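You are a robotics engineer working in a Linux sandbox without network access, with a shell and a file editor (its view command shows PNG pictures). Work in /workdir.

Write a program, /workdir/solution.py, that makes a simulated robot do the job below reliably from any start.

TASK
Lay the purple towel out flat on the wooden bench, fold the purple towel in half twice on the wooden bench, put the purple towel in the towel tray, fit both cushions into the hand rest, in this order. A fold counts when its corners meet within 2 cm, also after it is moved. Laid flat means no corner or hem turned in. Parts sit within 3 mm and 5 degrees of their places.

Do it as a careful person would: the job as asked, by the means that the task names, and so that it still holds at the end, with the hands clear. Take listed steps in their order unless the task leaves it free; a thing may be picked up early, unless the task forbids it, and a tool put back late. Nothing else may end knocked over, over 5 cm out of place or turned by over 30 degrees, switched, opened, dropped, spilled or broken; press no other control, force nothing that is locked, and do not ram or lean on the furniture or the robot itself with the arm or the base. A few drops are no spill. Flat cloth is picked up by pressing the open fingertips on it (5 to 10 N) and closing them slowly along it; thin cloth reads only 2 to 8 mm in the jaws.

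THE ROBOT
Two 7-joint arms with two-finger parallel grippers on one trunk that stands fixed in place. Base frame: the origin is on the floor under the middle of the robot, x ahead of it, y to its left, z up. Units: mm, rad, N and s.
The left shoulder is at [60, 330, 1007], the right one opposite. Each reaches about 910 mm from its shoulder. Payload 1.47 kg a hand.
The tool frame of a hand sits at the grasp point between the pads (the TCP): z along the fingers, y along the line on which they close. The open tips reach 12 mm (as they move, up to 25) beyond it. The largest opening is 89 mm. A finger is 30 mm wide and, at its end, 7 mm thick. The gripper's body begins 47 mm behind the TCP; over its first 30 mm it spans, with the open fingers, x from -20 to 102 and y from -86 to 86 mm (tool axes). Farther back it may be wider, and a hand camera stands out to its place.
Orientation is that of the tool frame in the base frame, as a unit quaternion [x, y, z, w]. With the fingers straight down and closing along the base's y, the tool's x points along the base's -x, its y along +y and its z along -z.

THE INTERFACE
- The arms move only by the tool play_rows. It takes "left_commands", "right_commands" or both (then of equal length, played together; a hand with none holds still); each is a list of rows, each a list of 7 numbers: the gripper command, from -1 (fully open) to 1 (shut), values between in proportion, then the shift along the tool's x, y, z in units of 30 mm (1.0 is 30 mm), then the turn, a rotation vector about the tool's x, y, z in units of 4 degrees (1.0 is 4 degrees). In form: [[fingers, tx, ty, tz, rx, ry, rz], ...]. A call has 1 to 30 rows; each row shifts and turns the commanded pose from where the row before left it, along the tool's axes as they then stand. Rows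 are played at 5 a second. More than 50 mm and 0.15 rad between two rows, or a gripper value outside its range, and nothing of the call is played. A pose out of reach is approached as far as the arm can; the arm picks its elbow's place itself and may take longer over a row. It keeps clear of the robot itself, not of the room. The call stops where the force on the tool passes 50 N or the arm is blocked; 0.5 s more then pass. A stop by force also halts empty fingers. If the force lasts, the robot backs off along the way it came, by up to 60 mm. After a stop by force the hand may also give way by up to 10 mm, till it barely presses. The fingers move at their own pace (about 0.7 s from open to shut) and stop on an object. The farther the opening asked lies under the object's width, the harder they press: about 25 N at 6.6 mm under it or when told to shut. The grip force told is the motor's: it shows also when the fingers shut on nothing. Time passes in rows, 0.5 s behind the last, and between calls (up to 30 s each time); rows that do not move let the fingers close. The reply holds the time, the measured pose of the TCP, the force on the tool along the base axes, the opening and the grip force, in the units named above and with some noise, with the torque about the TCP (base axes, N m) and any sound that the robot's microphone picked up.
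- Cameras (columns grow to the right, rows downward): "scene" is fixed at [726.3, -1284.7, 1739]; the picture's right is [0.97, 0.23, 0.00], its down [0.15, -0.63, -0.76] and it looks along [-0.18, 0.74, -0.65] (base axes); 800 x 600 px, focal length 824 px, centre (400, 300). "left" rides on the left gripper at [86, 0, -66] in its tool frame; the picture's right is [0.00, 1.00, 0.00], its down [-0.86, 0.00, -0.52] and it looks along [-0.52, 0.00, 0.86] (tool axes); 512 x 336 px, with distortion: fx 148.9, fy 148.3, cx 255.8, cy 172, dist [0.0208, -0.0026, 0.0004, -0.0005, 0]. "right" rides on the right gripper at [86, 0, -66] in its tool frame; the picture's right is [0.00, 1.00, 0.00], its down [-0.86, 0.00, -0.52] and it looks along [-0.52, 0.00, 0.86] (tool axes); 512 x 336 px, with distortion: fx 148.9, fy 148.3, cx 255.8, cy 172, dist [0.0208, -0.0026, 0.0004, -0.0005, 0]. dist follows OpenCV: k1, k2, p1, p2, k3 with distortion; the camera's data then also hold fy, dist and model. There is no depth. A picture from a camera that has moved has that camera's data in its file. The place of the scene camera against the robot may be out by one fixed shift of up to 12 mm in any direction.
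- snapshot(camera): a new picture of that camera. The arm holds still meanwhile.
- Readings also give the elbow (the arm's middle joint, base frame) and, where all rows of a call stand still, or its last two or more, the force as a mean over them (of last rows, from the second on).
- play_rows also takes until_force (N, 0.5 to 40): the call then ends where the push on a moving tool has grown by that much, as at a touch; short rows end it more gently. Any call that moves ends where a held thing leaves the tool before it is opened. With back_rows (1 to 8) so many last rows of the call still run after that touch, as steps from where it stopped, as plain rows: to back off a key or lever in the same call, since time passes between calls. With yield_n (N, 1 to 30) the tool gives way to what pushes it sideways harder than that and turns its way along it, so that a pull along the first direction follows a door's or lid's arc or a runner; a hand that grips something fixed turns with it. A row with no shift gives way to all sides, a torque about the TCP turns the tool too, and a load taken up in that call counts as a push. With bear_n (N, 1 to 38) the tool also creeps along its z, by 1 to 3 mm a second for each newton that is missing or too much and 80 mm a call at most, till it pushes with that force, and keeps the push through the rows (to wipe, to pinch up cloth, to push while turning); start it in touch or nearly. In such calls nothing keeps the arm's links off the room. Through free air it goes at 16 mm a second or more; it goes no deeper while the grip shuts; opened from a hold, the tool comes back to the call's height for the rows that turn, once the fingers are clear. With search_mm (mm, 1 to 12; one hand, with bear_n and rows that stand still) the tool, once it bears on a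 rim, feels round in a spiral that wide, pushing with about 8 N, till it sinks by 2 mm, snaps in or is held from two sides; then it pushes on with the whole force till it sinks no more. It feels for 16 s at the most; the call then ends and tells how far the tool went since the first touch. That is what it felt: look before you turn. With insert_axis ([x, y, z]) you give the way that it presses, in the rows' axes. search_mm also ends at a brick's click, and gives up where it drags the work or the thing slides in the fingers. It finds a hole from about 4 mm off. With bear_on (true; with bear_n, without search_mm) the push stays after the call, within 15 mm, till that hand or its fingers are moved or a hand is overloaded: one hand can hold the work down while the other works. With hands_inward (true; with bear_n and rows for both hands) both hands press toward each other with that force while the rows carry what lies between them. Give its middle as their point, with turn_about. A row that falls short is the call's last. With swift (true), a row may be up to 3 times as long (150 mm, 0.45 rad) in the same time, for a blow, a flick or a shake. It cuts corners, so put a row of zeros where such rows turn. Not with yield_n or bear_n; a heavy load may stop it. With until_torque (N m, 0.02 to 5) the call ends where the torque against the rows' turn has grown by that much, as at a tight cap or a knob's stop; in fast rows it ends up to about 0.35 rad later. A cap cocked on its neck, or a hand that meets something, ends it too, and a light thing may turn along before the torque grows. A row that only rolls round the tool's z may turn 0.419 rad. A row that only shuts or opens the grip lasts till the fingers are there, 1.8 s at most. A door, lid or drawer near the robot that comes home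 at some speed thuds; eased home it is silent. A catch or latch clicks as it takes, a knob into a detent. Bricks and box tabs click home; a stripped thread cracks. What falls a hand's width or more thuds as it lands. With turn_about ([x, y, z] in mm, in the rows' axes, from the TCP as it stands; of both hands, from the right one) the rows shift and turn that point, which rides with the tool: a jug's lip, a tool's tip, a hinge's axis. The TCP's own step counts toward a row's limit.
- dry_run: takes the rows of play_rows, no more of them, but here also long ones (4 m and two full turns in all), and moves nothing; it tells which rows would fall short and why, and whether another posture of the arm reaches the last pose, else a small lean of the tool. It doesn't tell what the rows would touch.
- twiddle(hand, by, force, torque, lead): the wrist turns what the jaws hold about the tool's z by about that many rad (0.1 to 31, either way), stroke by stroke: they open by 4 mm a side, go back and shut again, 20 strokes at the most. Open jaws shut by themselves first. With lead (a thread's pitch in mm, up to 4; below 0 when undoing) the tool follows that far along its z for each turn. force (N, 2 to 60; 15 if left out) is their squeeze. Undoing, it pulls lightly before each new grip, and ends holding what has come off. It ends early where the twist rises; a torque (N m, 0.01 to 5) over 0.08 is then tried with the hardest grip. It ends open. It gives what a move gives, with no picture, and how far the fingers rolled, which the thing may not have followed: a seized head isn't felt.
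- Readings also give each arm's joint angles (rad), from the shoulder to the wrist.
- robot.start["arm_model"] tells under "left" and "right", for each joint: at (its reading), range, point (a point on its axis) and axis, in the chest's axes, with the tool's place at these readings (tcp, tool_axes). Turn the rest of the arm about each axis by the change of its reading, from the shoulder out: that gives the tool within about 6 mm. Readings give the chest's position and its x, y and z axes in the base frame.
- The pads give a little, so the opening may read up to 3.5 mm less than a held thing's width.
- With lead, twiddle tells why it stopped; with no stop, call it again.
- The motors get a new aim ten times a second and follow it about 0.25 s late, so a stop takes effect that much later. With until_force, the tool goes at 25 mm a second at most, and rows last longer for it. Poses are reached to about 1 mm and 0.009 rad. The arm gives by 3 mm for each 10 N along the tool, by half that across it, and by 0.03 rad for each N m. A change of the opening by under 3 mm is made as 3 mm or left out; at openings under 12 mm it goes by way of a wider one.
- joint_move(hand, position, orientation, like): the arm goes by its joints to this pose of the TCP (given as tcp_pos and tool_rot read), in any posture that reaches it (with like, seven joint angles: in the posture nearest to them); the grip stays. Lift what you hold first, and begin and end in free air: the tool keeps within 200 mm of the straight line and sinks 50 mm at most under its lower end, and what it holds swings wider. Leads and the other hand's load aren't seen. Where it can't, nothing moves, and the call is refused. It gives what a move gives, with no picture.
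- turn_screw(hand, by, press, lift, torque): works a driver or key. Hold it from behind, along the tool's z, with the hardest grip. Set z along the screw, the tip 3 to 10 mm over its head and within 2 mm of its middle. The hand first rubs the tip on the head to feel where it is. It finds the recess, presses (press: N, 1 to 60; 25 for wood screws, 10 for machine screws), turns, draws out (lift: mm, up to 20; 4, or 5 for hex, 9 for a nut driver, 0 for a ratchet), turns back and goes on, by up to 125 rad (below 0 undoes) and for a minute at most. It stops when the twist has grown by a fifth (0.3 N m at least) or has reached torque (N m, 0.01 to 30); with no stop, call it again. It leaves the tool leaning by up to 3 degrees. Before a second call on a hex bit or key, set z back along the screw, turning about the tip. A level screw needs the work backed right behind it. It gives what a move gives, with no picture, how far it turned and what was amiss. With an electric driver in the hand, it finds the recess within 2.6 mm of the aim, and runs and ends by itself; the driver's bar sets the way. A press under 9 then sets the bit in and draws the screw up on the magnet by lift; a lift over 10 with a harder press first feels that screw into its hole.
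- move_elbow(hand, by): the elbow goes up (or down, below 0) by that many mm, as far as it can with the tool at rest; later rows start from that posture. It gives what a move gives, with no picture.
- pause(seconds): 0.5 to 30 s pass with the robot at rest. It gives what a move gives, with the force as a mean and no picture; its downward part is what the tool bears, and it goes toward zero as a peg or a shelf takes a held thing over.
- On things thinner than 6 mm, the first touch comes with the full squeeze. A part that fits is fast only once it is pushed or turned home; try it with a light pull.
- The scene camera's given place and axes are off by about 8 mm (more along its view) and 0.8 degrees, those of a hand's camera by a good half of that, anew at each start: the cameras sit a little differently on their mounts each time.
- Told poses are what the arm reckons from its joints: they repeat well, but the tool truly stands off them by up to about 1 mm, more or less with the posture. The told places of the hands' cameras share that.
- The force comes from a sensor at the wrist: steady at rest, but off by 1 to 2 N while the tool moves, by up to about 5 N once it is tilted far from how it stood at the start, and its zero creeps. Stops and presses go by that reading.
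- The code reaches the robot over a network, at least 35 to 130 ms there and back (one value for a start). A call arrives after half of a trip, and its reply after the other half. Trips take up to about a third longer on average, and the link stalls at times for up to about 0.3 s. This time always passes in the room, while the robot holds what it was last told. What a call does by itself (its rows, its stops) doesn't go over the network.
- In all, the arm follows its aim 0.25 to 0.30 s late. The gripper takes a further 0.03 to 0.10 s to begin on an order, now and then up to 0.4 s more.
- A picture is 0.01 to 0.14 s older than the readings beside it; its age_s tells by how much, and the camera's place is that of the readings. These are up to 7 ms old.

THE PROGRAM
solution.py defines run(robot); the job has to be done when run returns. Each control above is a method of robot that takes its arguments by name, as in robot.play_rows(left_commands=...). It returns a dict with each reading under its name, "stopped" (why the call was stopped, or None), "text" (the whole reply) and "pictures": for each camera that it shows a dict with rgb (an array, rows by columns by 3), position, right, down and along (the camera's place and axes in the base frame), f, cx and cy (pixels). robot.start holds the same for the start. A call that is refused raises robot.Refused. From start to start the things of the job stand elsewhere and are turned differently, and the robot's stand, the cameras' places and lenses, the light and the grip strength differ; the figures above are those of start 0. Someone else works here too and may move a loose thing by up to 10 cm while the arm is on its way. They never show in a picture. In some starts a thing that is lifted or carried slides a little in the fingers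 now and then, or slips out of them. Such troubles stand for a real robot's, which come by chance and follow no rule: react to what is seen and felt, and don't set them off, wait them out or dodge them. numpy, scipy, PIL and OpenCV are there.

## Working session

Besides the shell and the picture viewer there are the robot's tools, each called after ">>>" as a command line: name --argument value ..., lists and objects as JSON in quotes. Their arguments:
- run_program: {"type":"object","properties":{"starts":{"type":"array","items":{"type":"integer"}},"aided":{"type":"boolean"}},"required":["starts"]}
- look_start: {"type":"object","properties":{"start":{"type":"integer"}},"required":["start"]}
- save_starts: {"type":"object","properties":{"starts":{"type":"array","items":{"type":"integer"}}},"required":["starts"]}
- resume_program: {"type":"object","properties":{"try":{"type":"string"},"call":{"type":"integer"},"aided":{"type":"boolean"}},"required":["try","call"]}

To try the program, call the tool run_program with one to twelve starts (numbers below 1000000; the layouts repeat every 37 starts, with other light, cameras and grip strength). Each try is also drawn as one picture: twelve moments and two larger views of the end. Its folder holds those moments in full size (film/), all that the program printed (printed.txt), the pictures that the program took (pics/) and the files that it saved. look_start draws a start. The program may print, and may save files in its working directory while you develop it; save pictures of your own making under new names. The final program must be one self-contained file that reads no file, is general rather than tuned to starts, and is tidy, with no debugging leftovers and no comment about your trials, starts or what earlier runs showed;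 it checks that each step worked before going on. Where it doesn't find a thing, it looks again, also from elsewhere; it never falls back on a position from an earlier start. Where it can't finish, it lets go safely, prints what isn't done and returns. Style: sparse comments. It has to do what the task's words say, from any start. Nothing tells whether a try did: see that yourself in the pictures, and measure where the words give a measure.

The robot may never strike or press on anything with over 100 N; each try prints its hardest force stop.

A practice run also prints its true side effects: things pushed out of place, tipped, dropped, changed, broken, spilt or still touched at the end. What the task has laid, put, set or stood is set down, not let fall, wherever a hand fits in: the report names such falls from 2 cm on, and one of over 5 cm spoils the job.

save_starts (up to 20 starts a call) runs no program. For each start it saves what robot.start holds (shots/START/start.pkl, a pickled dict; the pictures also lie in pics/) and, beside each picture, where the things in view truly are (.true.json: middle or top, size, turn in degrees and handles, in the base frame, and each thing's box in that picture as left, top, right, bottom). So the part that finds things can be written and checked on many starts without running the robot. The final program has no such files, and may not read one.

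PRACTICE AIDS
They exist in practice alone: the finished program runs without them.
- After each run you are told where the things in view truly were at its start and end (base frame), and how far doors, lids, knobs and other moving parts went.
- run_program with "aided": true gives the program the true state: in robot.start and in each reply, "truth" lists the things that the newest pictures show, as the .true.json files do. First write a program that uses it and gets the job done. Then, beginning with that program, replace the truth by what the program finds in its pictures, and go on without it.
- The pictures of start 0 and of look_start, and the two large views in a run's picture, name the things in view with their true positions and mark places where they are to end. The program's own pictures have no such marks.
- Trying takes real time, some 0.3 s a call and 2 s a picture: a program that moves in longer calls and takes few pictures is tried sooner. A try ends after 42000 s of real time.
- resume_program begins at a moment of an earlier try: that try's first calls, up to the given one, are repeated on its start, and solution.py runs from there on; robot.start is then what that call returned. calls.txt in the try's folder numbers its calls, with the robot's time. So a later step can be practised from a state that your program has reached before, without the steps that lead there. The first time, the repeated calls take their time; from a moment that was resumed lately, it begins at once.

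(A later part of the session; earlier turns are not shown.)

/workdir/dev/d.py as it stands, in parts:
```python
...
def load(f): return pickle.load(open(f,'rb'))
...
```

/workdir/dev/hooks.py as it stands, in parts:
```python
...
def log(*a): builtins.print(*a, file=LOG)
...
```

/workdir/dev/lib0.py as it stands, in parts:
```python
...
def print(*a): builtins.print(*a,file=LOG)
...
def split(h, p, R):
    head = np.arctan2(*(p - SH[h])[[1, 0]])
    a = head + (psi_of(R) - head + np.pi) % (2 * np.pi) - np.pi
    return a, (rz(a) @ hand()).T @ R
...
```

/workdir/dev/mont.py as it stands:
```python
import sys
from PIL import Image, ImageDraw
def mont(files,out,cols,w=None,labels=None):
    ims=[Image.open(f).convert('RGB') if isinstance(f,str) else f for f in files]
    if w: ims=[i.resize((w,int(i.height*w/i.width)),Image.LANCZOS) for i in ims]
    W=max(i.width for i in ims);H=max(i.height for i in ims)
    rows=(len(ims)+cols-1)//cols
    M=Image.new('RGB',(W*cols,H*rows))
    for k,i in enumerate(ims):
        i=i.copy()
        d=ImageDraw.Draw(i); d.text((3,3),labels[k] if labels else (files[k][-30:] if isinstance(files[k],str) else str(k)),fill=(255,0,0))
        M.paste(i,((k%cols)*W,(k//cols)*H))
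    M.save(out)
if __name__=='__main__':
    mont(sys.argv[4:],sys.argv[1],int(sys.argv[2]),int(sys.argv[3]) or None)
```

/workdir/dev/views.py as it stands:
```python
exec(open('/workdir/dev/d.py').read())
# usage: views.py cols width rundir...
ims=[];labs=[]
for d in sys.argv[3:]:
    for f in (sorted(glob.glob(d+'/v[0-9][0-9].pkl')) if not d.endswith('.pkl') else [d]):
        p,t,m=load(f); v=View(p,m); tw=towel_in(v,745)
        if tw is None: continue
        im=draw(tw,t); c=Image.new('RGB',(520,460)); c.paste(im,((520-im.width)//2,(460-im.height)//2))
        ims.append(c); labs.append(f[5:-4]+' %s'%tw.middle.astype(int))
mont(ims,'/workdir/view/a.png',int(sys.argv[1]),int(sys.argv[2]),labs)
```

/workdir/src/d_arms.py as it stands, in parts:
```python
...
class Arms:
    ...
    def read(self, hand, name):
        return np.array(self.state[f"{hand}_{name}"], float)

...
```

```bash
cd /workdir; for s in 0 4 30; do echo == $s; cut -c1-200 runs/015_start$s/log.txt; done
```

```text
== 0
mount {'left': array([-1.1, -3.3, 10.5,  0.3,  0.3,  0.4]), 'right': array([ 0.9, -1.7, -0.3,  0.2, -0.2, -1.4])}
jm 10.5 [460.1 -59.6 999.7   0.    0.   -0.1] sw0 elbow [ 154.   237.  1273.9] [45.2 16.2 -1.1 91.   0.4 72.7 43.9]
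go 11.8 [ 429.6   38.1 1003.1    0.     0.    -0.2] sw0 elbow [  97.   301.1 1300.9] [ 41.3  -1.1  -3.  112.2   0.1  68.7  38.2]
go 13.2 [ 400.1  135.1 1004.9   -0.     0.     0.2] sw2 elbow [  38.   354.  1302.9] [ 37.  -16.2  -6.4 127.3  -2.1  69.   31.6]
go 14.6 [ 369.7  232.4 1006.9   -0.1    0.1   -0. ] sw7 elbow [ -23.9  394.  1285. ] [ 31.4 -30.7 -11.5 138.1  -6.2  72.   23.3]
go 15.8 [ 339.9  330.  1009.8    0.     0.1   -0.2] sw16 elbow [ -79.8  411.  1256.8] [ 24.1 -42.4 -18.5 143.7 -12.4  77.3  13. ]
jm 17.7 [499.9  59.3 899.3  -6.   -0.2   0.4] sw0 elbow [ 160.   269.1 1281. ] [ 31.4  13.1   0.2 112.1  -0.2  55.2  25.7]
go 19.9 [419.6 106.2 975.   50.2   0.3  -0.4] sw0 elbow [  63.9  327.8 1304.9] [ 31.8  -9.3   0.  125.8   0.2  63.   81.9]
go 22.1 [ 340.3  150.  1050.7  105.8    0.2    0.1] sw4 elbow [ -31.1  362.  1288.9] [ 23.5 -28.9   7.3 130.    3.4  78.7 135.1]
go 22.9 [ 339.7  189.1 1049.8  105.8   -0.4    0. ] sw1 elbow [ -44.1  372.1 1283.1] [ 23.3 -32.3   2.5 132.6   1.6  80.  130.9]
go 23.7 [ 340.3  226.6 1050.   105.8    0.1    0.1] sw0 elbow [ -59.   377.1 1275.8] [ 21.2 -35.7  -0.7 135.   -0.4  80.6 126.6]
jm 26.5 [500.1  59.4 899.8  -6.2   0.    0.3] sw0 elbow [ 160.   271.1 1280.9] [ 29.5  12.9   2.3 112.4  -0.9  54.8  26.2]
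go 29.1 [419.6 106.  975.4  50.1 -12.4  -0.2] sw0 elbow [ 103.9  306.  1299.9] [ 29.   -0.4  -0.4 114.6   6.3  76.8  76.8]
go 31.7 [ 339.9  149.5 1049.9  106.1  -24.9    0.1] sw0 elbow [  63.1  329.1 1305.1] [ 24.9  -9.5   0.  112.6  10.3  99.7 130.7]
go 32.5 [ 340.5  188.9 1049.1  105.9  -25.1   -0. ] sw0 elbow [  51.   336.2 1304. ] [ 22.6 -12.3  -2.5 115.3   8.1 100.5 126.1]
go 33.3 [ 339.2  226.3 1050.5  105.9  -25.     0.1] sw2 elbow [  41.   347.1 1304.1] [ 24.  -14.8  -8.  117.2   5.  101.5 122.6]
jm 35.7 [ 459.8  -60.  1000.    -0.2    0.1    0.2] sw0 elbow [ 156.   238.  1273.1] [42.9 16.4  1.8 90.7 -0.7 73.1 44.6]
go 37.4 [ 444.1  130.3 1004.3   -0.1    0.1    0.1] sw0 elbow [  70.   329.  1304.1] [ 32.8  -8.4  -5.  119.8  -0.9  68.4  28.2]
go 39.8 [ 429.7  319.  1009.8    0.1   -0.2   -0.2] sw8 elbow [   9.   372.2 1297.1] [ 24.2 -22.  -19.6 130.2  -7.4  70.9   8.6]
== 4
mount {'left': array([-0.7, -2.4, -2.3, -0. ,  0.3,  0.4]), 'right': array([ 1.7,  2.9, -4.4, -0.3, -0.3, -1. ])}
jm 10.4 [459.7 -60.7 999.6   0.2  -0.1  -0.1] sw1 elbow [ 157.8  239.8 1273. ] [41.4 16.4  3.4 90.7 -0.9 72.9 45.1]
go 11.6 [ 430.1   38.  1001.9    0.1    0.    -0.2] sw0 elbow [  97.   300.9 1301.1] [ 36.9  -1.    1.3 112.3   0.2  68.6  38.2]
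go 12.9 [ 400.1  135.  1006.2    0.1   -0.1   -0.1] sw2 elbow [  37.   354.  1302.9] [ 36.3 -16.4  -5.9 127.2  -1.6  69.1  31.3]
   TXT[5] ['the left forearm leant on something, up to 26 N', 'stopped in row 3 (left hand): the arm was blocked (forearm on something outside); the commanded pose is now the measured one']
go 15.0 [ 381.3  195.1 1005.7   -0.     0.2    0.5] sw1 elbow [  -6.9  367.1 1295. ] [ 26.8 -25.   -3.2 134.6  -1.9  70.4  24.5]
jm 16.7 [500.2  59.6 899.8  -5.7   0.    0.2] sw0 elbow [ 160.  270. 1281.] [ 30.4  12.9   1.3 112.3  -0.5  54.9  26.2]
go 18.9 [419.5 106.4 974.4  50.1   0.2  -0.1] sw0 elbow [  64.   325.7 1304.9] [ 30.8  -9.1   1.  125.6   0.1  63.3  81.7]
go 21.1 [ 340.6  150.3 1051.4  106.    -0.1    0.1] sw4 elbow [ -29.  364. 1289.] [ 24.5 -28.7   6.4 129.8   3.1  78.8 135.5]
go 21.8 [ 340.8  188.5 1049.7  105.8   -0.3    0. ] sw2 elbow [ -43.9  369.9 1283. ] [ 22.7 -32.2   3.1 132.7   1.7  79.8 130.8]
go 22.6 [ 339.9  226.7 1050.4  106.1    0.2   -0.3] sw0 elbow [ -60.9  376.  1275.1] [ 20.5 -35.9  -0.3 135.1   0.   80.5 126.3]
jm 25.3 [500.1  59.3 899.8  -6.   -0.1   0.3] sw0 elbow [ 160.9  271.  1280.9] [ 29.4  13.    2.4 112.2  -0.9  55.   26.4]
go 27.9 [419.8 105.4 974.2  50.  -12.4  -0.3] sw0 elbow [ 105.1  305.9 1300.1] [ 29.   -0.3  -0.3 114.6   6.4  76.7  76.6]
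go 30.5 [ 339.7  150.  1051.5  106.   -24.8    0.1] sw0 elbow [  61.9  329.1 1304.8] [ 24.8  -9.7   0.1 112.5  10.3  99.9 130.6]
go 31.3 [ 339.9  189.2 1049.5  105.9  -24.9   -0. ] sw0 elbow [  50.2  337.  1304. ] [ 22.5 -12.4  -2.4 115.3   8.1 100.6 126. ]
go 32.1 [ 339.9  227.1 1051.   106.   -25.4    0.1] sw2 elbow [  42.1  345.  1304.1] [ 23.5 -14.4  -7.6 116.8   5.1 101.8 122.5]
jm 34.4 [459.5 -60.1 999.2  -0.3  -0.1   0.2] sw0 elbow [ 157.   239.2 1272.9] [41.8 16.4  3.  90.8 -1.  73.  44.7]
go 36.8 [ 444.2  129.9 1005.1    0.1    0.1   -0.2] sw0 elbow [  68.9  327.9 1305. ] [ 31.5  -8.4  -3.8 119.8  -0.5  68.4  28. ]
   TXT[19] ['the left forearm leant on something, up to 13 N']
go 38.3 [ 429.3  318.7 1009.5   -0.1   -0.3   -0.1] sw8 elbow [   9.1  372.1 1296.9] [ 24.1 -22.  -19.4 130.3  -7.4  70.9   8.3]
== 30
mount {'left': array([ 3. , -1.8, -7.6, -0. , -0.4,  0.6]), 'right': array([-3.2, -0.4,  1.7,  0.3, -0.2, -0.7])}
jm 11.0 [ 460.3  -60.4 1000.2    0.1    0.1    0.2] sw0 elbow [ 154.1  236.  1272.8] [45.6 16.4 -1.4 90.6  0.2 73.  44.3]
go 12.2 [ 430.2   38.1 1001.4    0.1    0.1    0. ] sw0 elbow [  97.9  299.9 1301. ] [ 41.7  -0.9  -3.3 112.3  -0.2  68.5  38.5]
go 13.6 [ 399.6  135.  1005.8    0.1    0.1    0.1] sw2 elbow [  37.1  354.9 1303. ] [ 37.4 -16.4  -6.7 127.3  -2.2  69.   31.8]
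go 15.0 [ 371.1  231.9 1007.4    0.1   -0.3   -0.1] sw7 elbow [ -22.   393.9 1286. ] [ 31.8 -30.2 -11.9 137.6  -6.1  72.3  23.4]
go 16.2 [ 340.2  330.4 1009.3   -0.1    0.2   -0. ] sw16 elbow [ -80.1  412.1 1257.1] [ 24.4 -42.5 -18.6 143.8 -12.8  77.2  13.2]
jm 18.9 [500.   60.9 900.3  -6.    0.    0.1] sw0 elbow [ 158.   268.  1281.1] [ 33.1  12.7  -1.7 112.6   0.3  54.8  25.4]
go 22.0 [420.2 104.9 974.7  50.2   0.   -0.4] sw0 elbow [  65.9  327.9 1305. ] [ 33.7  -8.9  -1.7 125.4  -0.1  63.3  82.2]
go 24.2 [ 339.8  149.9 1049.5  106.     0.1    0.2] sw3 elbow [ -29.  366. 1289.] [ 25.4 -28.9   5.9 130.3   2.7  78.4 135.9]
go 25.0 [ 340.1  188.4 1049.8  105.8    0.2    0. ] sw1 elbow [ -44.9  373.  1281.9] [ 23.5 -32.6   2.6 133.    1.3  79.5 131.2]
go 25.9 [ 340.4  226.8 1050.6  105.8   -0.3   -0. ] sw0 elbow [ -56.9  377.  1277. ] [ 21.4 -35.3  -0.9 134.6  -0.4  81.  126.5]
jm 28.7 [500.   59.7 899.3  -6.1   0.1   0.1] sw0 elbow [ 159.9  270.8 1281. ] [ 29.7  12.8   2.1 112.5  -0.7  54.7  26. ]
go 31.3 [420.5 105.1 975.1  49.9 -12.7   0.1] sw0 elbow [ 105.9  304.9 1299.9] [ 29.4   0.1  -0.7 114.1   6.2  77.1  76.6]
go 33.9 [ 339.   149.6 1050.3  106.4  -24.7   -0.1] sw0 elbow [  61.   329.9 1305.1] [ 25.2  -9.9  -0.3 112.9  10.4  99.5 131. ]
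go 34.8 [ 340.1  188.8 1049.3  106.1  -25.1   -0.2] sw0 elbow [  51.1  336.9 1304. ] [ 22.9 -12.3  -2.8 115.3   8.2 100.6 126.1]
go 35.6 [ 339.5  226.7 1050.6  105.8  -24.7   -0.1] sw1 elbow [  37.8  343.1 1304. ] [ 20.7 -14.9  -5.2 117.4   5.5 101.2 121.8]
jm 38.0 [460.2 -60.3 999.8  -0.1  -0.2   0.2] sw0 elbow [ 157.1  238.  1273. ] [42.7 16.6  1.9 90.4 -0.6 73.3 44.5]
go 39.6 [ 444.1  130.2 1003.7   -0.1   -0.    -0.2] sw0 elbow [  70.1  329.2 1303.9] [ 32.6  -8.4  -4.8 120.   -0.6  68.3  27.9]
go 41.2 [ 429.6  320.3 1011.2    0.     0.1   -0.1] sw8 elbow [   7.1  373.1 1297. ] [ 24.  -22.4 -19.5 130.3  -7.6  70.9   8.4]
```

```bash
cd /workdir; ls runs/*/v02.pkl | tr '\n' ' '; for f in runs/01[134]_start*/log.txt runs/00[89]_start*/log.txt runs/010_start*/log.txt; do echo -n "$f "; grep -m1 "shut" $f | grep -o "w[0-9.]* g[0-9]*" | tail -1; done; python3 dev/views.py 4 480 $(ls runs/01[1-4]*/v02.pkl runs/010*/v02.pkl runs/00[89]*/v02.pkl | head -16)
```

```text
runs/008_start0/v02.pkl runs/008_start3/v02.pkl runs/008_start30/v02.pkl runs/008_start4/v02.pkl runs/011_start0/v02.pkl runs/011_start3/v02.pkl runs/011_start30/v02.pkl runs/011_start4/v02.pkl runs/013_start0/v02.pkl runs/013_start3/v02.pkl runs/013_start30/v02.pkl runs/013_start4/v02.pkl runs/014_start0/v02.pkl runs/014_start3/v02.pkl runs/014_start30/v02.pkl runs/014_start4/v02.pkl runs/011_start0/log.txt w6.8 g25
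runs/011_start3/log.txt w5.6 g21
runs/011_start30/log.txt w3.2 g24
runs/011_start4/log.txt w6.8 g7
runs/013_start0/log.txt w7.1 g6
runs/013_start3/log.txt w0.0 g17
runs/013_start30/log.txt w0.0 g19
runs/013_start4/log.txt w0.0 g23
runs/014_start0/log.txt w8.8 g9
runs/014_start3/log.txt w7.1 g4
runs/014_start30/log.txt w8.3 g8
runs/014_start4/log.txt w6.0 g3
runs/008_start0/log.txt w3.6 g25
runs/008_start3/log.txt w4.4 g21
runs/008_start30/log.txt w6.7 g11
runs/008_start4/log.txt w0.0 g23
runs/009_start3/log.txt w4.1 g5
runs/010_start30/log.txt w4.8 g22ls: cannot access 'runs/010*/v02.pkl': No such file or directory
```

View /workdir/view/a.png

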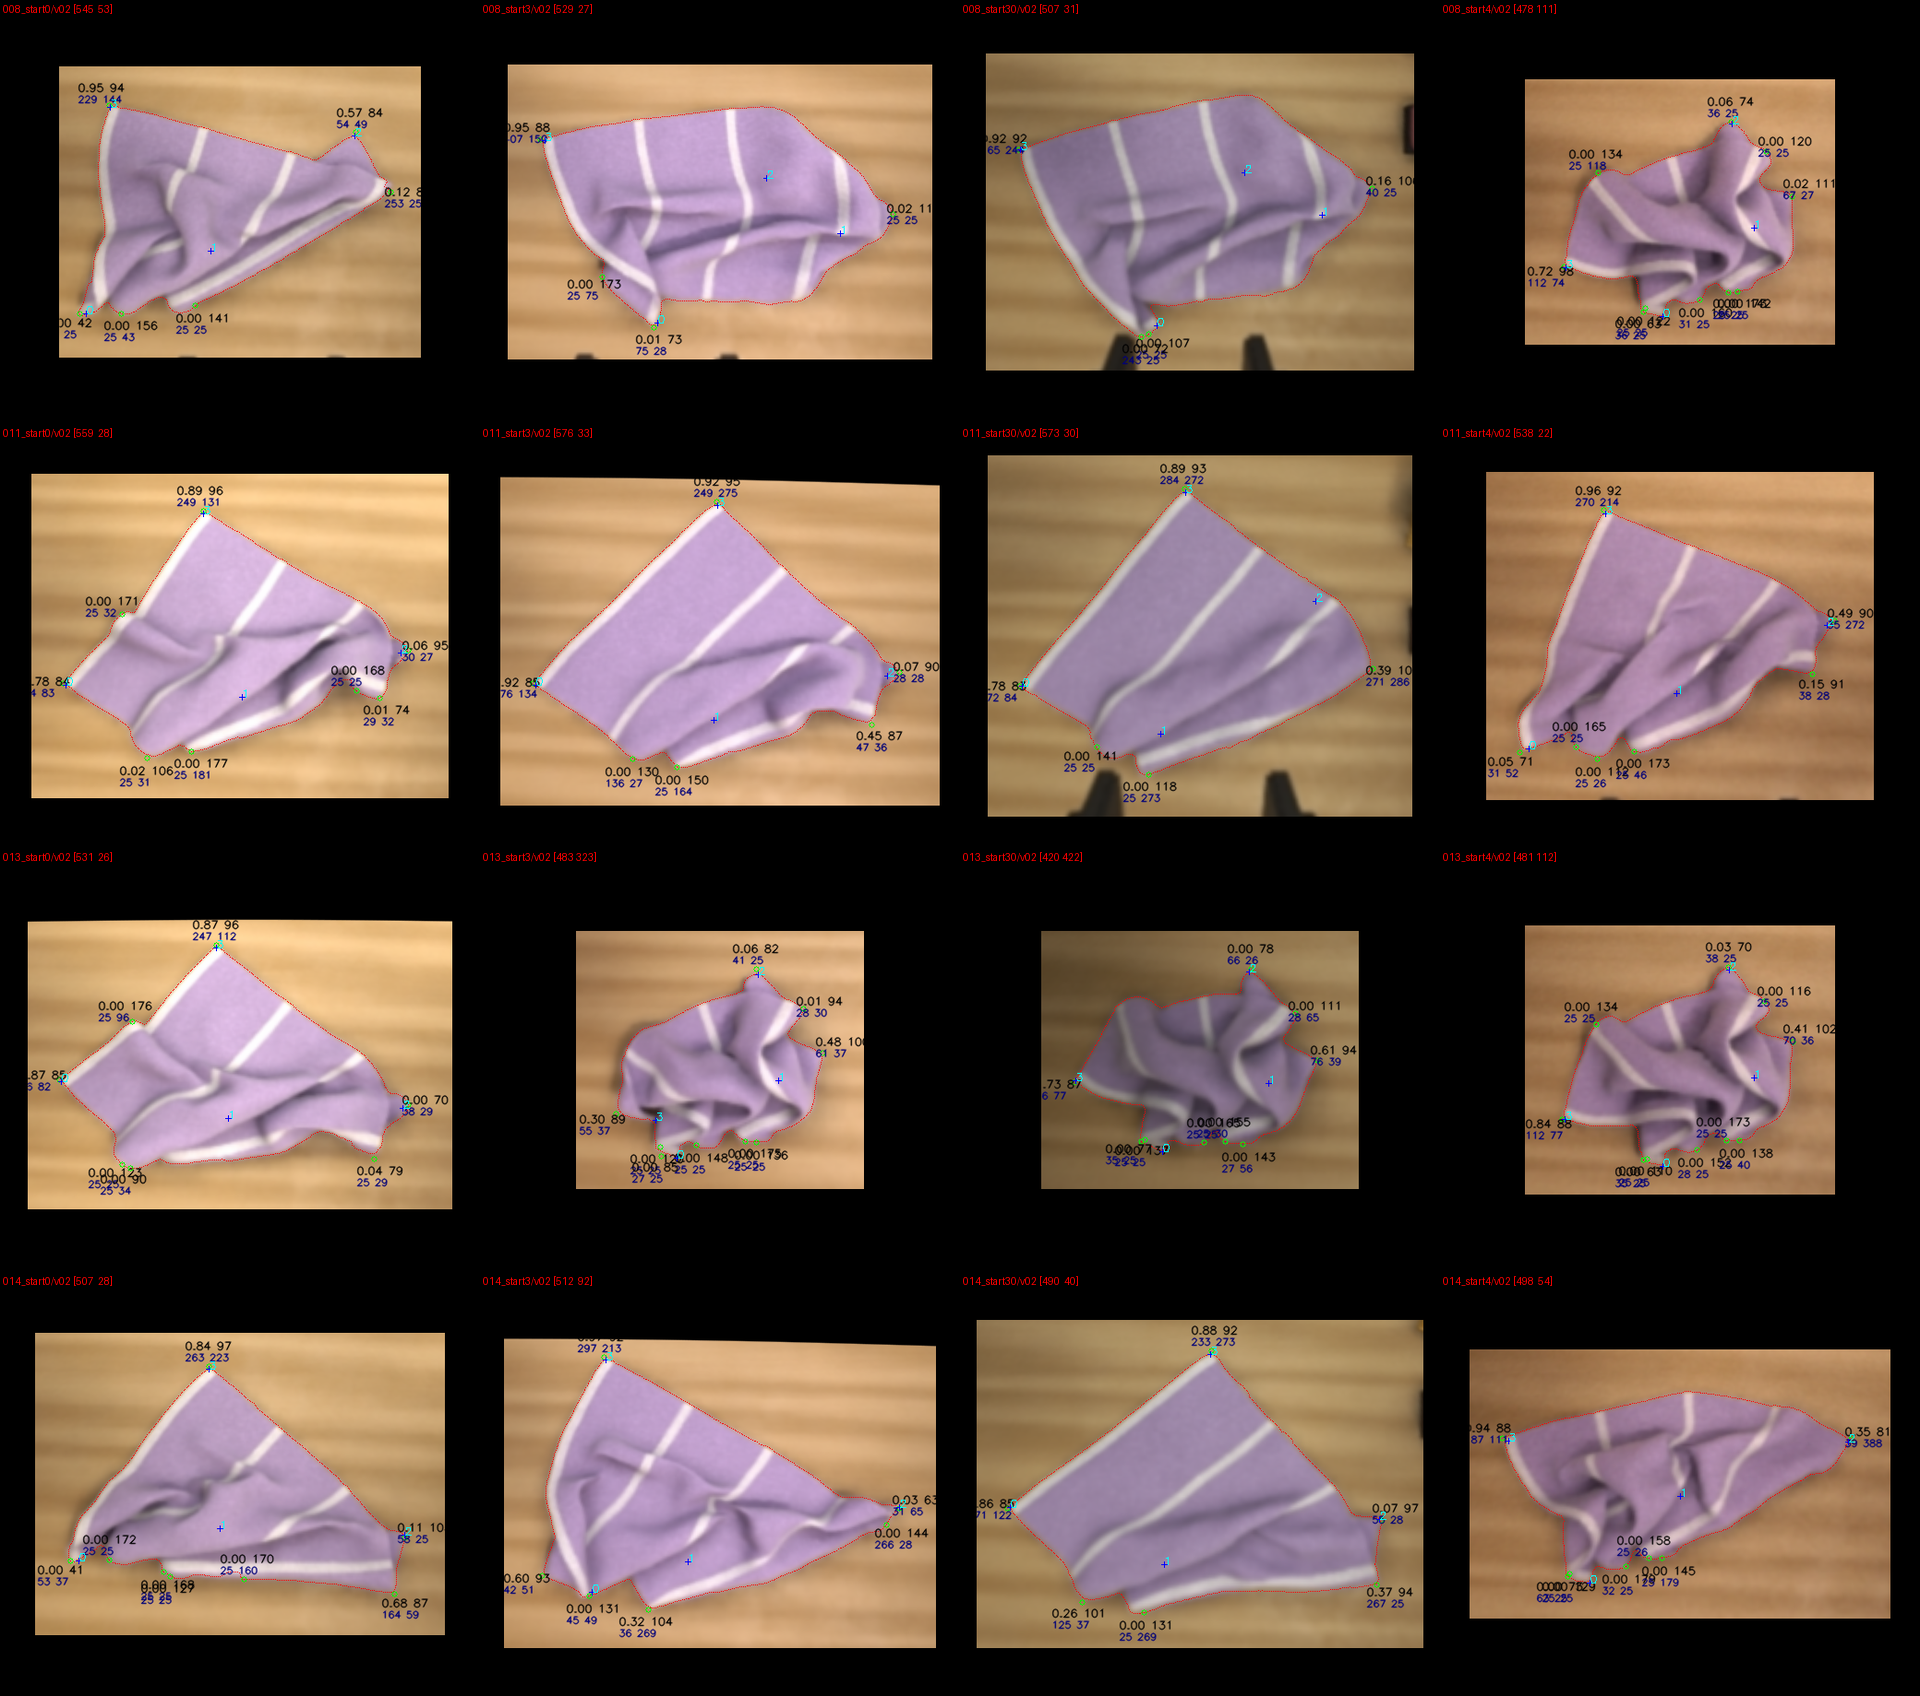

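```bash
cd /workdir; python3 - <<'E'
import re,glob
for f in sorted(glob.glob('runs/01[134]_start*/log.txt')):
    L=[l for l in open(f) if l.startswith('[')]
    for i,l in enumerate(L):
        if ' shut ' in l:
            t=lambda s: float(re.search(r't=([\d.]+)',s).group(1))
            g=lambda s: ' '.join('%s Fz%s w%s g%s'%(m[0],m[1].split()[-1],m[2],m[3]) for m in re.findall(r'([lr]) \[[^\]]*\] (?:sw\d+ )?F\[([^\]]*)\] w([\d.]+) g(\d+)',s))
            print(f[5:16],'%.1f'%(t(l)-t(L[i-1])),g(l),'|',L[i+1].split()[1],g(L[i+1]))
E
```

```text
011_start0/ 1.1 l Fz7.9 w6.8 g25 | dragged l Fz6.5 w4.4 g25
011_start0/ 2.2 l Fz6.7 w4.4 g25 r Fz7. w4.8 g25 | lifted l Fz0. w4.4 g26 r Fz0.1 w4.8 g25
011_start0/ 2.0 l Fz6.7 w0.0 g20 | released l Fz-0.2 w48.5 g0
011_start0/ 2.0 l Fz7.6 w3.6 g25 | dragged l Fz3.1 w2.4 g25
011_start0/ 2.2 l Fz7.4 w3.6 g25 | dragged l Fz3.4 w3.2 g25
011_start3/ 1.1 l Fz8. w5.6 g21 | dragged l Fz5.3 w4.8 g21
011_start3/ 1.9 l Fz7.6 w3.6 g21 r Fz6.3 w5.3 g13 | lifted l Fz0.3 w3.6 g21 r Fz-0.6 w4.4 g21
011_start3/ 5.6 l Fz6.9 w4.8 g21 r Fz6.9 w6.0 g4 | lifted l Fz0.2 w4.1 g21 r Fz-0.5 w2.7 g21
011_start3/ 2.0 l Fz7.9 w4.8 g21 r Fz7.1 w1.2 g21 | lifted l Fz0.2 w4.4 g21 r Fz-0.1 w0.0 g13
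011_start3/ 1.8 l Fz7.8 w3.2 g21 | dragged l Fz1.4 w2.7 g21
011_start30 1.4 l Fz4.1 w3.2 g24 | dragged l Fz2.8 w2.9 g24
011_start30 1.9 l Fz6.1 w3.5 g24 r Fz6.7 w5.1 g23 | lifted l Fz-0.4 w3.5 g24 r Fz-0.2 w4.8 g24
011_start30 2.3 l Fz6.5 w4.8 g16 r Fz6.5 w2.9 g24 | lifted l Fz0. w4.5 g16 r Fz-0.5 w2.9 g24
011_start30 1.3 l Fz5.9 w4.0 g24 r Fz6.1 w5.1 g24 | mid l Fz-0.1 w4.0 g24 r Fz-0.3 w5.1 g24
011_start30 2.7 l Fz17.5 w11.5 g23 | mid2 l Fz-0.3 w10.4 g20
011_start4/ 5.5 l Fz7.1 w6.8 g7 | dragged l Fz6.7 w6.4 g5
011_start4/ 1.7 l Fz6.9 w4.4 g28 r Fz7.3 w4.0 g28 | lifted l Fz-0.2 w4.0 g28 r Fz-0.3 w4.0 g28
011_start4/ 1.2 l Fz-0.1 w0.0 g23 | released l Fz0.1 w48.0 g0
011_start4/ 1.5 l Fz7.2 w4.0 g28 | dragged l Fz2.8 w2.8 g28
011_start4/ 1.4 l Fz6.8 w5.6 g28 | dragged l Fz2.3 w5.2 g28
013_start0/ 6.4 l Fz6.7 w7.1 g6 | dragged l Fz5.9 w6.0 g3
013_start0/ 2.4 l Fz7.7 w4.4 g25 r Fz6.3 w3.6 g25 | lifted l Fz0. w4.4 g26 r Fz-0.3 w3.6 g25
013_start0/ 6.4 l Fz6.5 w4.1 g7 r Fz7.3 w6.8 g15 | lifted l Fz-0.7 w3.2 g6 r Fz0. w4.8 g24
013_start0/ 0.7 l Fz0.3 w50.3 g0 r Fz0.4 w50.3 g0 | lifted l Fz0.2 w0.0 g20 r Fz0.3 w0.0 g20
013_start0/ 6.4 l Fz7.1 w4.1 g6 | dragged l Fz0.6 w3.6 g5
013_start0/ 0.8 l Fz-0.6 w50.8 g0 r Fz0.5 w50.8 g0 | lifted l Fz-0.5 w0.0 g20 r Fz0.3 w0.0 g21
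013_start3/ 2.0 l Fz6.7 w0.0 g17 | released l Fz-0.6 w50.3 g0
013_start3/ 6.4 l Fz6.9 w6.8 g4 | dragged l Fz5.4 w4.1 g21
013_start3/ 6.4 l Fz7.3 w4.4 g20 r Fz7. w7.1 g9 | lifted l Fz0.2 w4.4 g21 r Fz-0.2 w6.5 g7
013_start3/ 2.6 l Fz7. w3.2 g20 r Fz7. w4.4 g21 | lifted l Fz0. w2.7 g21 r Fz0.2 w4.1 g21
013_start3/ 0.8 l Fz0.4 w50.8 g0 r Fz-0.2 w50.8 g0 | lifted l Fz0. w0.0 g17 r Fz-0.1 w0.0 g17
013_start3/ 6.4 l Fz7.3 w4.1 g6 | dragged l Fz0.5 w4.1 g4
013_start30 1.9 l Fz5.3 w0.0 g19 | released l Fz-0.1 w49.6 g0
013_start30 2.0 l Fz6.7 w4.0 g24 | dragged l Fz2.2 w4.0 g24
013_start30 2.4 l Fz7.7 w4.5 g24 r Fz7.5 w4.5 g24 | lifted l Fz-0.4 w4.0 g24 r Fz-0.5 w4.0 g24
013_start30 6.4 l Fz7. w4.0 g6 r Fz6.9 w4.8 g24 | lifted l Fz-0.3 w3.5 g5 r Fz-0.4 w4.5 g24
013_start30 0.9 l Fz0.1 w50.9 g0 r Fz0.2 w50.9 g0 | lifted l Fz0. w0.0 g18 r Fz0.1 w0.0 g20
013_start30 6.5 l Fz6.5 w3.5 g10 | dragged l Fz1.5 w3.5 g10
013_start4/ 2.0 r Fz7.2 w0.0 g23 | released r Fz0.4 w49.6 g0
013_start4/ 6.4 r Fz6.9 w1.6 g4 | released r Fz-0.6 w50.4 g0
013_start4/ 2.0 r Fz6.8 w0.0 g23 | released r Fz-0.3 w50.0 g0
013_start4/ 1.8 r Fz5.8 w0.0 g21 | released r Fz-0.1 w50.4 g0
013_start4/ 6.4 r Fz7.1 w6.0 g12 | dragged r Fz9. w2.8 g28
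013_start4/ 2.5 l Fz7.3 w4.0 g28 r Fz7. w4.0 g28 | lifted l Fz-0.7 w4.0 g28 r Fz-0.7 w3.6 g28
014_start0/ 7.6 l Fz6.6 w8.8 g9 | dragged l Fz-0.3 w7.7 g7
014_start0/ 2.4 l Fz7. w4.4 g24 r Fz8.2 w3.6 g25 | lifted l Fz-0.7 w4.1 g25 r Fz0.1 w2.7 g25
014_start0/ 6.5 l Fz6.9 w4.1 g9 r Fz6.7 w4.4 g3 | lifted l Fz0. w3.2 g8 r Fz0.2 w0.0 g20
014_start0/ 2.4 l Fz7.2 w4.8 g25 | dragged l Fz0.1 w4.4 g25
014_start0/ 2.3 l Fz7.6 w4.4 g25 | dragged l Fz7.7 w4.4 g25
014_start0/ 6.4 l Fz6.7 w3.2 g8 r Fz7. w3.6 g7 | lifted l Fz-0.9 w2.7 g7 r Fz0.1 w2.7 g4
014_start3/ 7.2 l Fz7. w7.1 g4 | dragged l Fz0.6 w6.5 g2
014_start3/ 6.5 l Fz7.5 w4.4 g20 r Fz7.7 w6.5 g9 | lifted l Fz-0.1 w4.4 g21 r Fz-0.5 w6.5 g9
014_start3/ 6.4 l Fz7.2 w4.1 g6 r Fz7.1 w4.1 g5 | lifted l Fz-0.3 w4.1 g7 r Fz-0.3 w4.1 g4
014_start3/ 2.4 l Fz7.2 w4.4 g21 r Fz7.6 w3.2 g21 | mid l Fz0. w4.4 g21 r Fz0.1 w2.7 g21
014_start3/ 2.6 l Fz9.2 w12.8 g19 | mid2 l Fz0.1 w12.4 g19
014_start3/ 2.8 r Fz12.3 w17.7 g20 | hang r Fz-0.4 w15.1 g14
014_start30 7.1 l Fz7. w8.3 g8 | dragged l Fz0.7 w8.0 g7
014_start30 6.4 l Fz7.1 w3.2 g8 r Fz8.1 w8.0 g21 | lifted l Fz-0.4 w3.2 g8 r Fz-0.4 w6.4 g18
014_start30 4.3 r Fz6.7 w9.9 g22 | dragged r Fz4.7 w8.8 g20
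014_start30 6.5 r Fz6.9 w0.3 g0 | released r Fz-0.1 w49.6 g0
014_start30 1.8 l Fz0.9 w26.4 g0 | dragged l Fz0.2 w3.2 g24
014_start30 7.4 l Fz6.9 w6.1 g3 | dragged l Fz0.4 w3.5 g25
014_start4/ 7.0 r Fz6.7 w6.0 g3 | dragged r Fz0. w4.0 g28
014_start4/ 2.4 l Fz7. w3.2 g28 r Fz6.7 w3.6 g28 | lifted l Fz-0.5 w3.2 g28 r Fz-0.2 w2.8 g28
014_start4/ 6.4 l Fz6.6 w4.0 g7 r Fz7.4 w4.0 g28 | lifted l Fz-0.3 w4.0 g8 r Fz-0.7 w4.0 g28
014_start4/ 6.3 l Fz7. w4.0 g28 r Fz6.7 w4.4 g8 | mid l Fz-0.2 w4.0 g28 r Fz-0.2 w3.6 g6
014_start4/ 2.1 l Fz9.8 w8.8 g28 | mid2 l Fz-0.3 w8.4 g27
```

```bash
cd /workdir; for s in 3 4; do sed -n '/FLAT/,$p' runs/014_start$s/log.txt | grep -v "raise\|sides" | cut -c1-215; done; cat > /tmp/t.py <<'E'
exec(open('/workdir/dev/d.py').read())
ims=[];labs=[]
for s,n in [(3,'midl'),(3,'midr'),(3,'v05'),(3,'mid2'),(3,'down2'),(3,'v06'),(3,'hangr'),(3,'final'),(4,'v05'),(4,'mid2'),(4,'down2'),(4,'v06')]:
    p,t,m=load('runs/014_start%d/%s.pkl'%(s,n)); ims.append(Image.fromarray(p['rgb'])); labs.append('%d %s'%(s,n))
mont(ims,'view/a.png',3,640,labs)
E
python3 /tmp/t.py
```

```text
FLAT [ 407.4  253.7  394.8 -145.7  675.  -147.9  680.1  249.6]
[40] press t=104.5 wall=747 l [667.4 232.7 766.4  89.4  -0.2   0.2] sw8 F[-0.5  0.4  6.6] w47.9 g1 r [ 664.  -129.8  766.8  -90.4    0.2    0.1] sw5 F[-0.9 -0.7  5.7] w47.3 g1
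       T [[674, 244, 754], [671, -145, 751], [394, -145, 744], [409, 247, 751]] open 1.00 top 754
[41] shut t=106.9 wall=773 l [647.2 233.  767.8  89.4   0.2  -0. ] sw7 F[-0.6  0.7  7.2] w4.4 g21 r [ 644.  -129.   768.2  -90.5    0.4   -0.1] sw5 F[-0.6  0.6  7.6] w3.2 g21
       T [[648, 231, 757], [644, -134, 766], [403, -148, 744], [408, 246, 751]] open 0.95 top 766
[42] mid t=109.1 wall=800 l [544.7 232.1 849.1  89.4  -0.1  -0.1] sw3 F[ 0.6 -0.1  0. ] w4.4 g21 r [ 536.5 -128.9  847.7  -90.5   -0.2   -0.2] sw2 F[-0.2  0.7  0.1] w2.7 g21
       T [[546, 230, 838], [536, -135, 845], [403, -148, 744], [408, 246, 751]] open 0.63 top 845
[45] down t=111.6 wall=836 l [446.9 235.2 778.6  88.9  -0.1  -0.1] sw1 F[-0.3 -1.   0.8] w4.4 g21 r [ 434.6 -126.6  779.7  -90.5   -0.1   -0.1] sw2 F[0.  1.2 1.2] w2.7 g21
       T [[448, 233, 767], [434, -132, 777], [403, -149, 743], [412, 246, 751]] open 0.50 top 777
[47] released t=114.4 wall=861 l [424.  235.  848.8  89.   -0.1  -0.1] sw1 F[ 0.1 -0.2  0.4] w50.3 g0 r [ 411.5 -127.2  848.5  -90.6   -0.2    0.4] sw0 F[-0.3 -0.1 -0.3] w49.6 g0
       T [[407, 243, 755], [399, -137, 752], [402, -147, 743], [409, 245, 748]] open 0.50 top 762
[50] look v05 area 0.51 [([401, -146], 0.05), ([422, -157], 0.0), ([533, -159], 0.78), ([546, 257], 0.45), ([406, 251], 0.87)]
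       T [[407, 243, 755], [399, -137, 752], [402, -147, 743], [409, 245, 748]] open 0.50 top 762
strip [ 408.   251.4  400.9 -144.4  531.3 -156.2  544.1  252.8]
[53] press t=124.6 wall=900 l [453.9 233.8 766.6  -1.3   0.1  -2.4] sw4 F[-1.6 -0.1  6. ] w54.4 g1
       T [[408, 243, 757], [399, -137, 752], [402, -147, 743], [409, 245, 749]] open 0.50 top 762
[54] shut t=127.2 wall=933 l [456.1 210.6 770.2  -1.    0.3  -2.8] sw4 F[1.1 1.9 9.2] w12.8 g19
       T [[418, 220, 779], [399, -137, 752], [402, -147, 743], [422, 230, 756]] open 0.48 top 779
[55] mid2 t=130.4 wall=977 l [446.6  57.8 894.7  -1.1  -0.1   0.5] sw1 F[0.4 0.3 0.1] w12.4 g19
       T [[405, 67, 899], [399, -137, 752], [402, -147, 743], [410, 79, 882]] open 0.31 top 899
[58] down2 t=132.8 wall=1012 l [446.9 -96.6 791.6  -1.   -0.2   0. ] sw4 F[-0.2 -0.1  1. ] w12.4 g20
       T [[406, -91, 799], [397, -137, 752], [401, -146, 743], [411, -76, 779]] open 0.25 top 799
[61] released t=136.6 wall=1040 l [ 446.1 -122.3  861.    -0.9   -0.2    0. ] sw4 F[0.2 0.2 0.4] w55.6 g0
       T [[401, -147, 758], [397, -140, 749], [400, -148, 744], [398, -134, 764]] open 0.26 top 776
[63] look v06 area 0.28 [([396, -154], 0.17), ([543, -152], 0.96), ([543, 48], 0.76), ([394, 57], 0.93)]
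       T [[401, -147, 758], [397, -140, 749], [400, -148, 744], [398, -134, 764]] open 0.26 top 776
packet [ 397.    55.8  398.5 -153.1  541.9 -151.8  539.8   47.1]
[66] press t=142.8 wall=1071 r [ 458.6 -129.4  768.     0.5    0.2    5.4] sw2 F[-1.4  0.2  4.5] w67.7 g2
       T [[401, -147, 758], [397, -140, 749], [400, -148, 744], [400, -134, 765]] open 0.26 top 774
[67] shut t=145.6 wall=1124 r [461.  -98.  776.4   0.3   0.8   5.4] sw3 F[-0.5 -1.3 12.3] w17.7 g20
       T [[411, -113, 796], [410, -122, 771], [417, -126, 758], [417, -83, 803]] open 0.22 top 803
[68] hang t=147.8 wall=1162 r [467.7 -50.6 939.2   0.6  -0.6  -0.3] sw1 F[-0.6  0.3 -0.4] w15.1 g14
       T [[413, -62, 952], [411, -73, 929], [421, -76, 918], [420, -26, 956]] open 0.09 top 956
[71] above t=151.7 wall=1224 r [ 339.3 -370.6  945.7   87.    -0.2    0.2] sw14 F[ 0.   0.6 -0.7] w13.3 g21
       T [[360, -415, 943], [362, -425, 925], [362, -421, 916], [313, -419, 960]] open 0.07 top 961
[73] in t=154.4 wall=1266 r [ 452.1 -405.2  796.    86.9   -0.2    0. ] sw3 F[-0.4  0.2  1.1] w13.3 g21
       T [[475, -449, 794], [477, -455, 774], [470, -458, 756], [437, -458, 812]] open 0.20 top 818
[75] released t=157.4 wall=1299 r [ 483.9 -407.1  864.9   86.8    0.1   -0.2] sw0 F[-0.3  0.4 -0.2] w70.0 g0
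       T [[498, -465, 760], [489, -471, 749], [474, -472, 747], [490, -464, 772]] open 0.25 top 781
[80] end t=162.3 wall=1315 r [ 333.4 -389.9  915.8   -0.    12.1    0. ] sw9 F[ 0.   0.3 -0.2] w88.7 g0
       T [[498, -465, 760], [489, -471, 749], [474, -472, 747], [490, -464, 772]] open 0.25 top 781
FLAT [ 412.   249.7  400.5 -148.4  680.  -154.5  685.5  244.5]
[39] press t=95.8 wall=708 l [673.6 228.1 766.5  89.    0.2   0.2] sw2 F[-0.7  0.3  5.9] w47.2 g1 r [ 669.7 -136.2  766.7  -91.1    0.2    0.3] sw6 F[-1.7 -0.9  6.3] w47.2 g2
       T [[681, 241, 747], [673, -147, 753], [401, -147, 744], [414, 243, 751]] open 1.00 top 753
[40] shut t=102.1 wall=787 l [653.  227.  768.1  88.7   0.4   0.4] sw2 F[-0.9 -0.6  7. ] w4.0 g28 r [ 649.7 -134.8  768.6  -91.3    0.7    0.3] sw5 F[0.9 0.5 6.7] w4.4 g8
       T [[654, 234, 756], [650, -147, 755], [405, -149, 744], [414, 243, 751]] open 0.92 top 756
[41] mid t=104.4 wall=812 l [549.6 230.2 849.3  88.9  -0.4  -0.2] sw1 F[ 0.1 -1.2 -0.2] w4.0 g28 r [ 541.8 -134.3  847.6  -91.3   -0.2   -0.1] sw3 F[-0.2  1.  -0.2] w3.6 g6
       T [[550, 237, 837], [542, -147, 834], [405, -149, 744], [413, 243, 751]] open 0.62 top 837
[44] down t=106.9 wall=845 l [452.4 230.9 779.2  89.   -0.2   0.1] sw0 F[-0.4 -1.1  2.2] w4.0 g28 r [ 440.9 -131.5  779.5  -91.3   -0.2   -0.1] sw2 F[0.  1.1 0.7] w3.6 g7
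       T [[453, 238, 767], [440, -144, 766], [401, -143, 743], [415, 242, 752]] open 0.51 top 769
[46] released t=109.8 wall=865 l [429.5 231.4 848.4  89.    0.    0. ] sw0 F[-0.3  0.  -0.2] w50.4 g0 r [ 417.4 -131.1  849.8  -91.4   -0.2    0. ] sw0 F[-0.2  0.  -0.3] w50.0 g0
       T [[411, 240, 754], [408, -147, 750], [400, -145, 744], [412, 242, 748]] open 0.51 top 758
[49] look v05 area 0.51 [([403, -153], 0.26), ([537, -164], 0.32), ([550, 251], 0.65), ([410, 246], 0.98)]
       T [[411, 240, 754], [408, -147, 750], [400, -145, 744], [412, 242, 748]] open 0.51 top 758
strip [ 412.   245.8  407.8 -149.5  535.4 -158.5  549.   247.7]
[52] press t=119.2 wall=909 l [431.9 224.7 765.5  -0.8  -0.   -0.6] sw1 F[-1.8 -1.3  6.3] w62.0 g2
       T [[410, 239, 753], [408, -147, 750], [400, -145, 744], [412, 242, 748]] open 0.51 top 757
[53] shut t=121.3 wall=941 l [434.4 196.  771.5  -0.7   0.5  -0.3] sw1 F[ 1.2 -1.6  9.8] w8.8 g28
       T [[413, 199, 755], [406, -144, 750], [399, -144, 745], [417, 199, 752]] open 0.49 top 771
[54] mid2 t=123.5 wall=974 l [428.   53.4 895.5  -0.6  -0.3   0.5] sw0 F[-0.1  0.4 -0.3] w8.4 g27
       T [[406, 56, 879], [406, -144, 750], [399, -144, 745], [410, 56, 876]] open 0.33 top 896
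[57] down2 t=125.8 wall=1009 l [428.4 -94.1 791.3  -0.6  -0.2   0. ] sw3 F[-0.1  0.   0.5] w8.4 g27
       T [[407, -91, 775], [406, -144, 750], [399, -144, 745], [410, -91, 771]] open 0.27 top 791
[60] released t=128.8 wall=1036 l [ 428.  -122.4  861.1   -0.6   -0.3    0. ] sw3 F[ 0.  -0.1 -0.3] w64.0 g0
       T [[407, -153, 762], [407, -145, 749], [400, -144, 744], [409, -137, 763]] open 0.28 top 786
[62] look v06 area 0.28 [([405, -160], 0.77), ([547, -152], 0.99), ([543, 49], 0.9), ([395, 55], 0.91)]
       T [[407, -153, 762], [407, -145, 749], [400, -144, 744], [409, -137, 763]] open 0.28 top 786
packet [ 398.1   53.6  404.2 -158.   546.4 -152.1  540.    47.9]
   TXT[64] ['the left forearm leant on something, up to 36 N', 'stopped in row 6 (left hand): the arm was blocked (forearm on something outside); the commanded pose is now the measured one']
[65] hang t=135.9 wall=1057
       T [[407, -153, 762], [407, -145, 749], [400, -144, 744], [409, -137, 763]] open 0.28 top 786
[68] above t=139.9 wall=1070
       T [[407, -153, 762], [407, -145, 749], [400, -144, 744], [409, -137, 763]] open 0.28 top 786
[70] in t=143.1 wall=1081 r [ 513.9 -603.5  794.6   90.2    0.    -0.2] sw14 F[-0.5  0.  -0.4] w66.8 g0
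       T [[407, -153, 762], [407, -145, 749], [400, -144, 744], [409, -137, 763]] open 0.28 top 786
[72] released t=146.2 wall=1092 r [ 547.2 -604.   865.6   90.2    0.1   -0.1] sw13 F[-0.2 -0.4  0. ] w70.0 g0
       T [[407, -153, 762], [407, -145, 749], [400, -144, 744], [409, -137, 763]] open 0.28 top 786
   TXT[74] ['the left forearm leant on something, up to 45 N', 'stopped in row 4 (left hand): the arm was blocked; the commanded pose is now the measured one']
[77] end t=149.4 wall=1106 r [ 526.  -598.1  872.2   78.     1.7    0.1] sw3 F[-0.3  0.  -0.3] w88.8 g0
       T [[407, -153, 762], [407, -145, 749], [400, -144, 744], [409, -137, 763]] open 0.28 top 786
```

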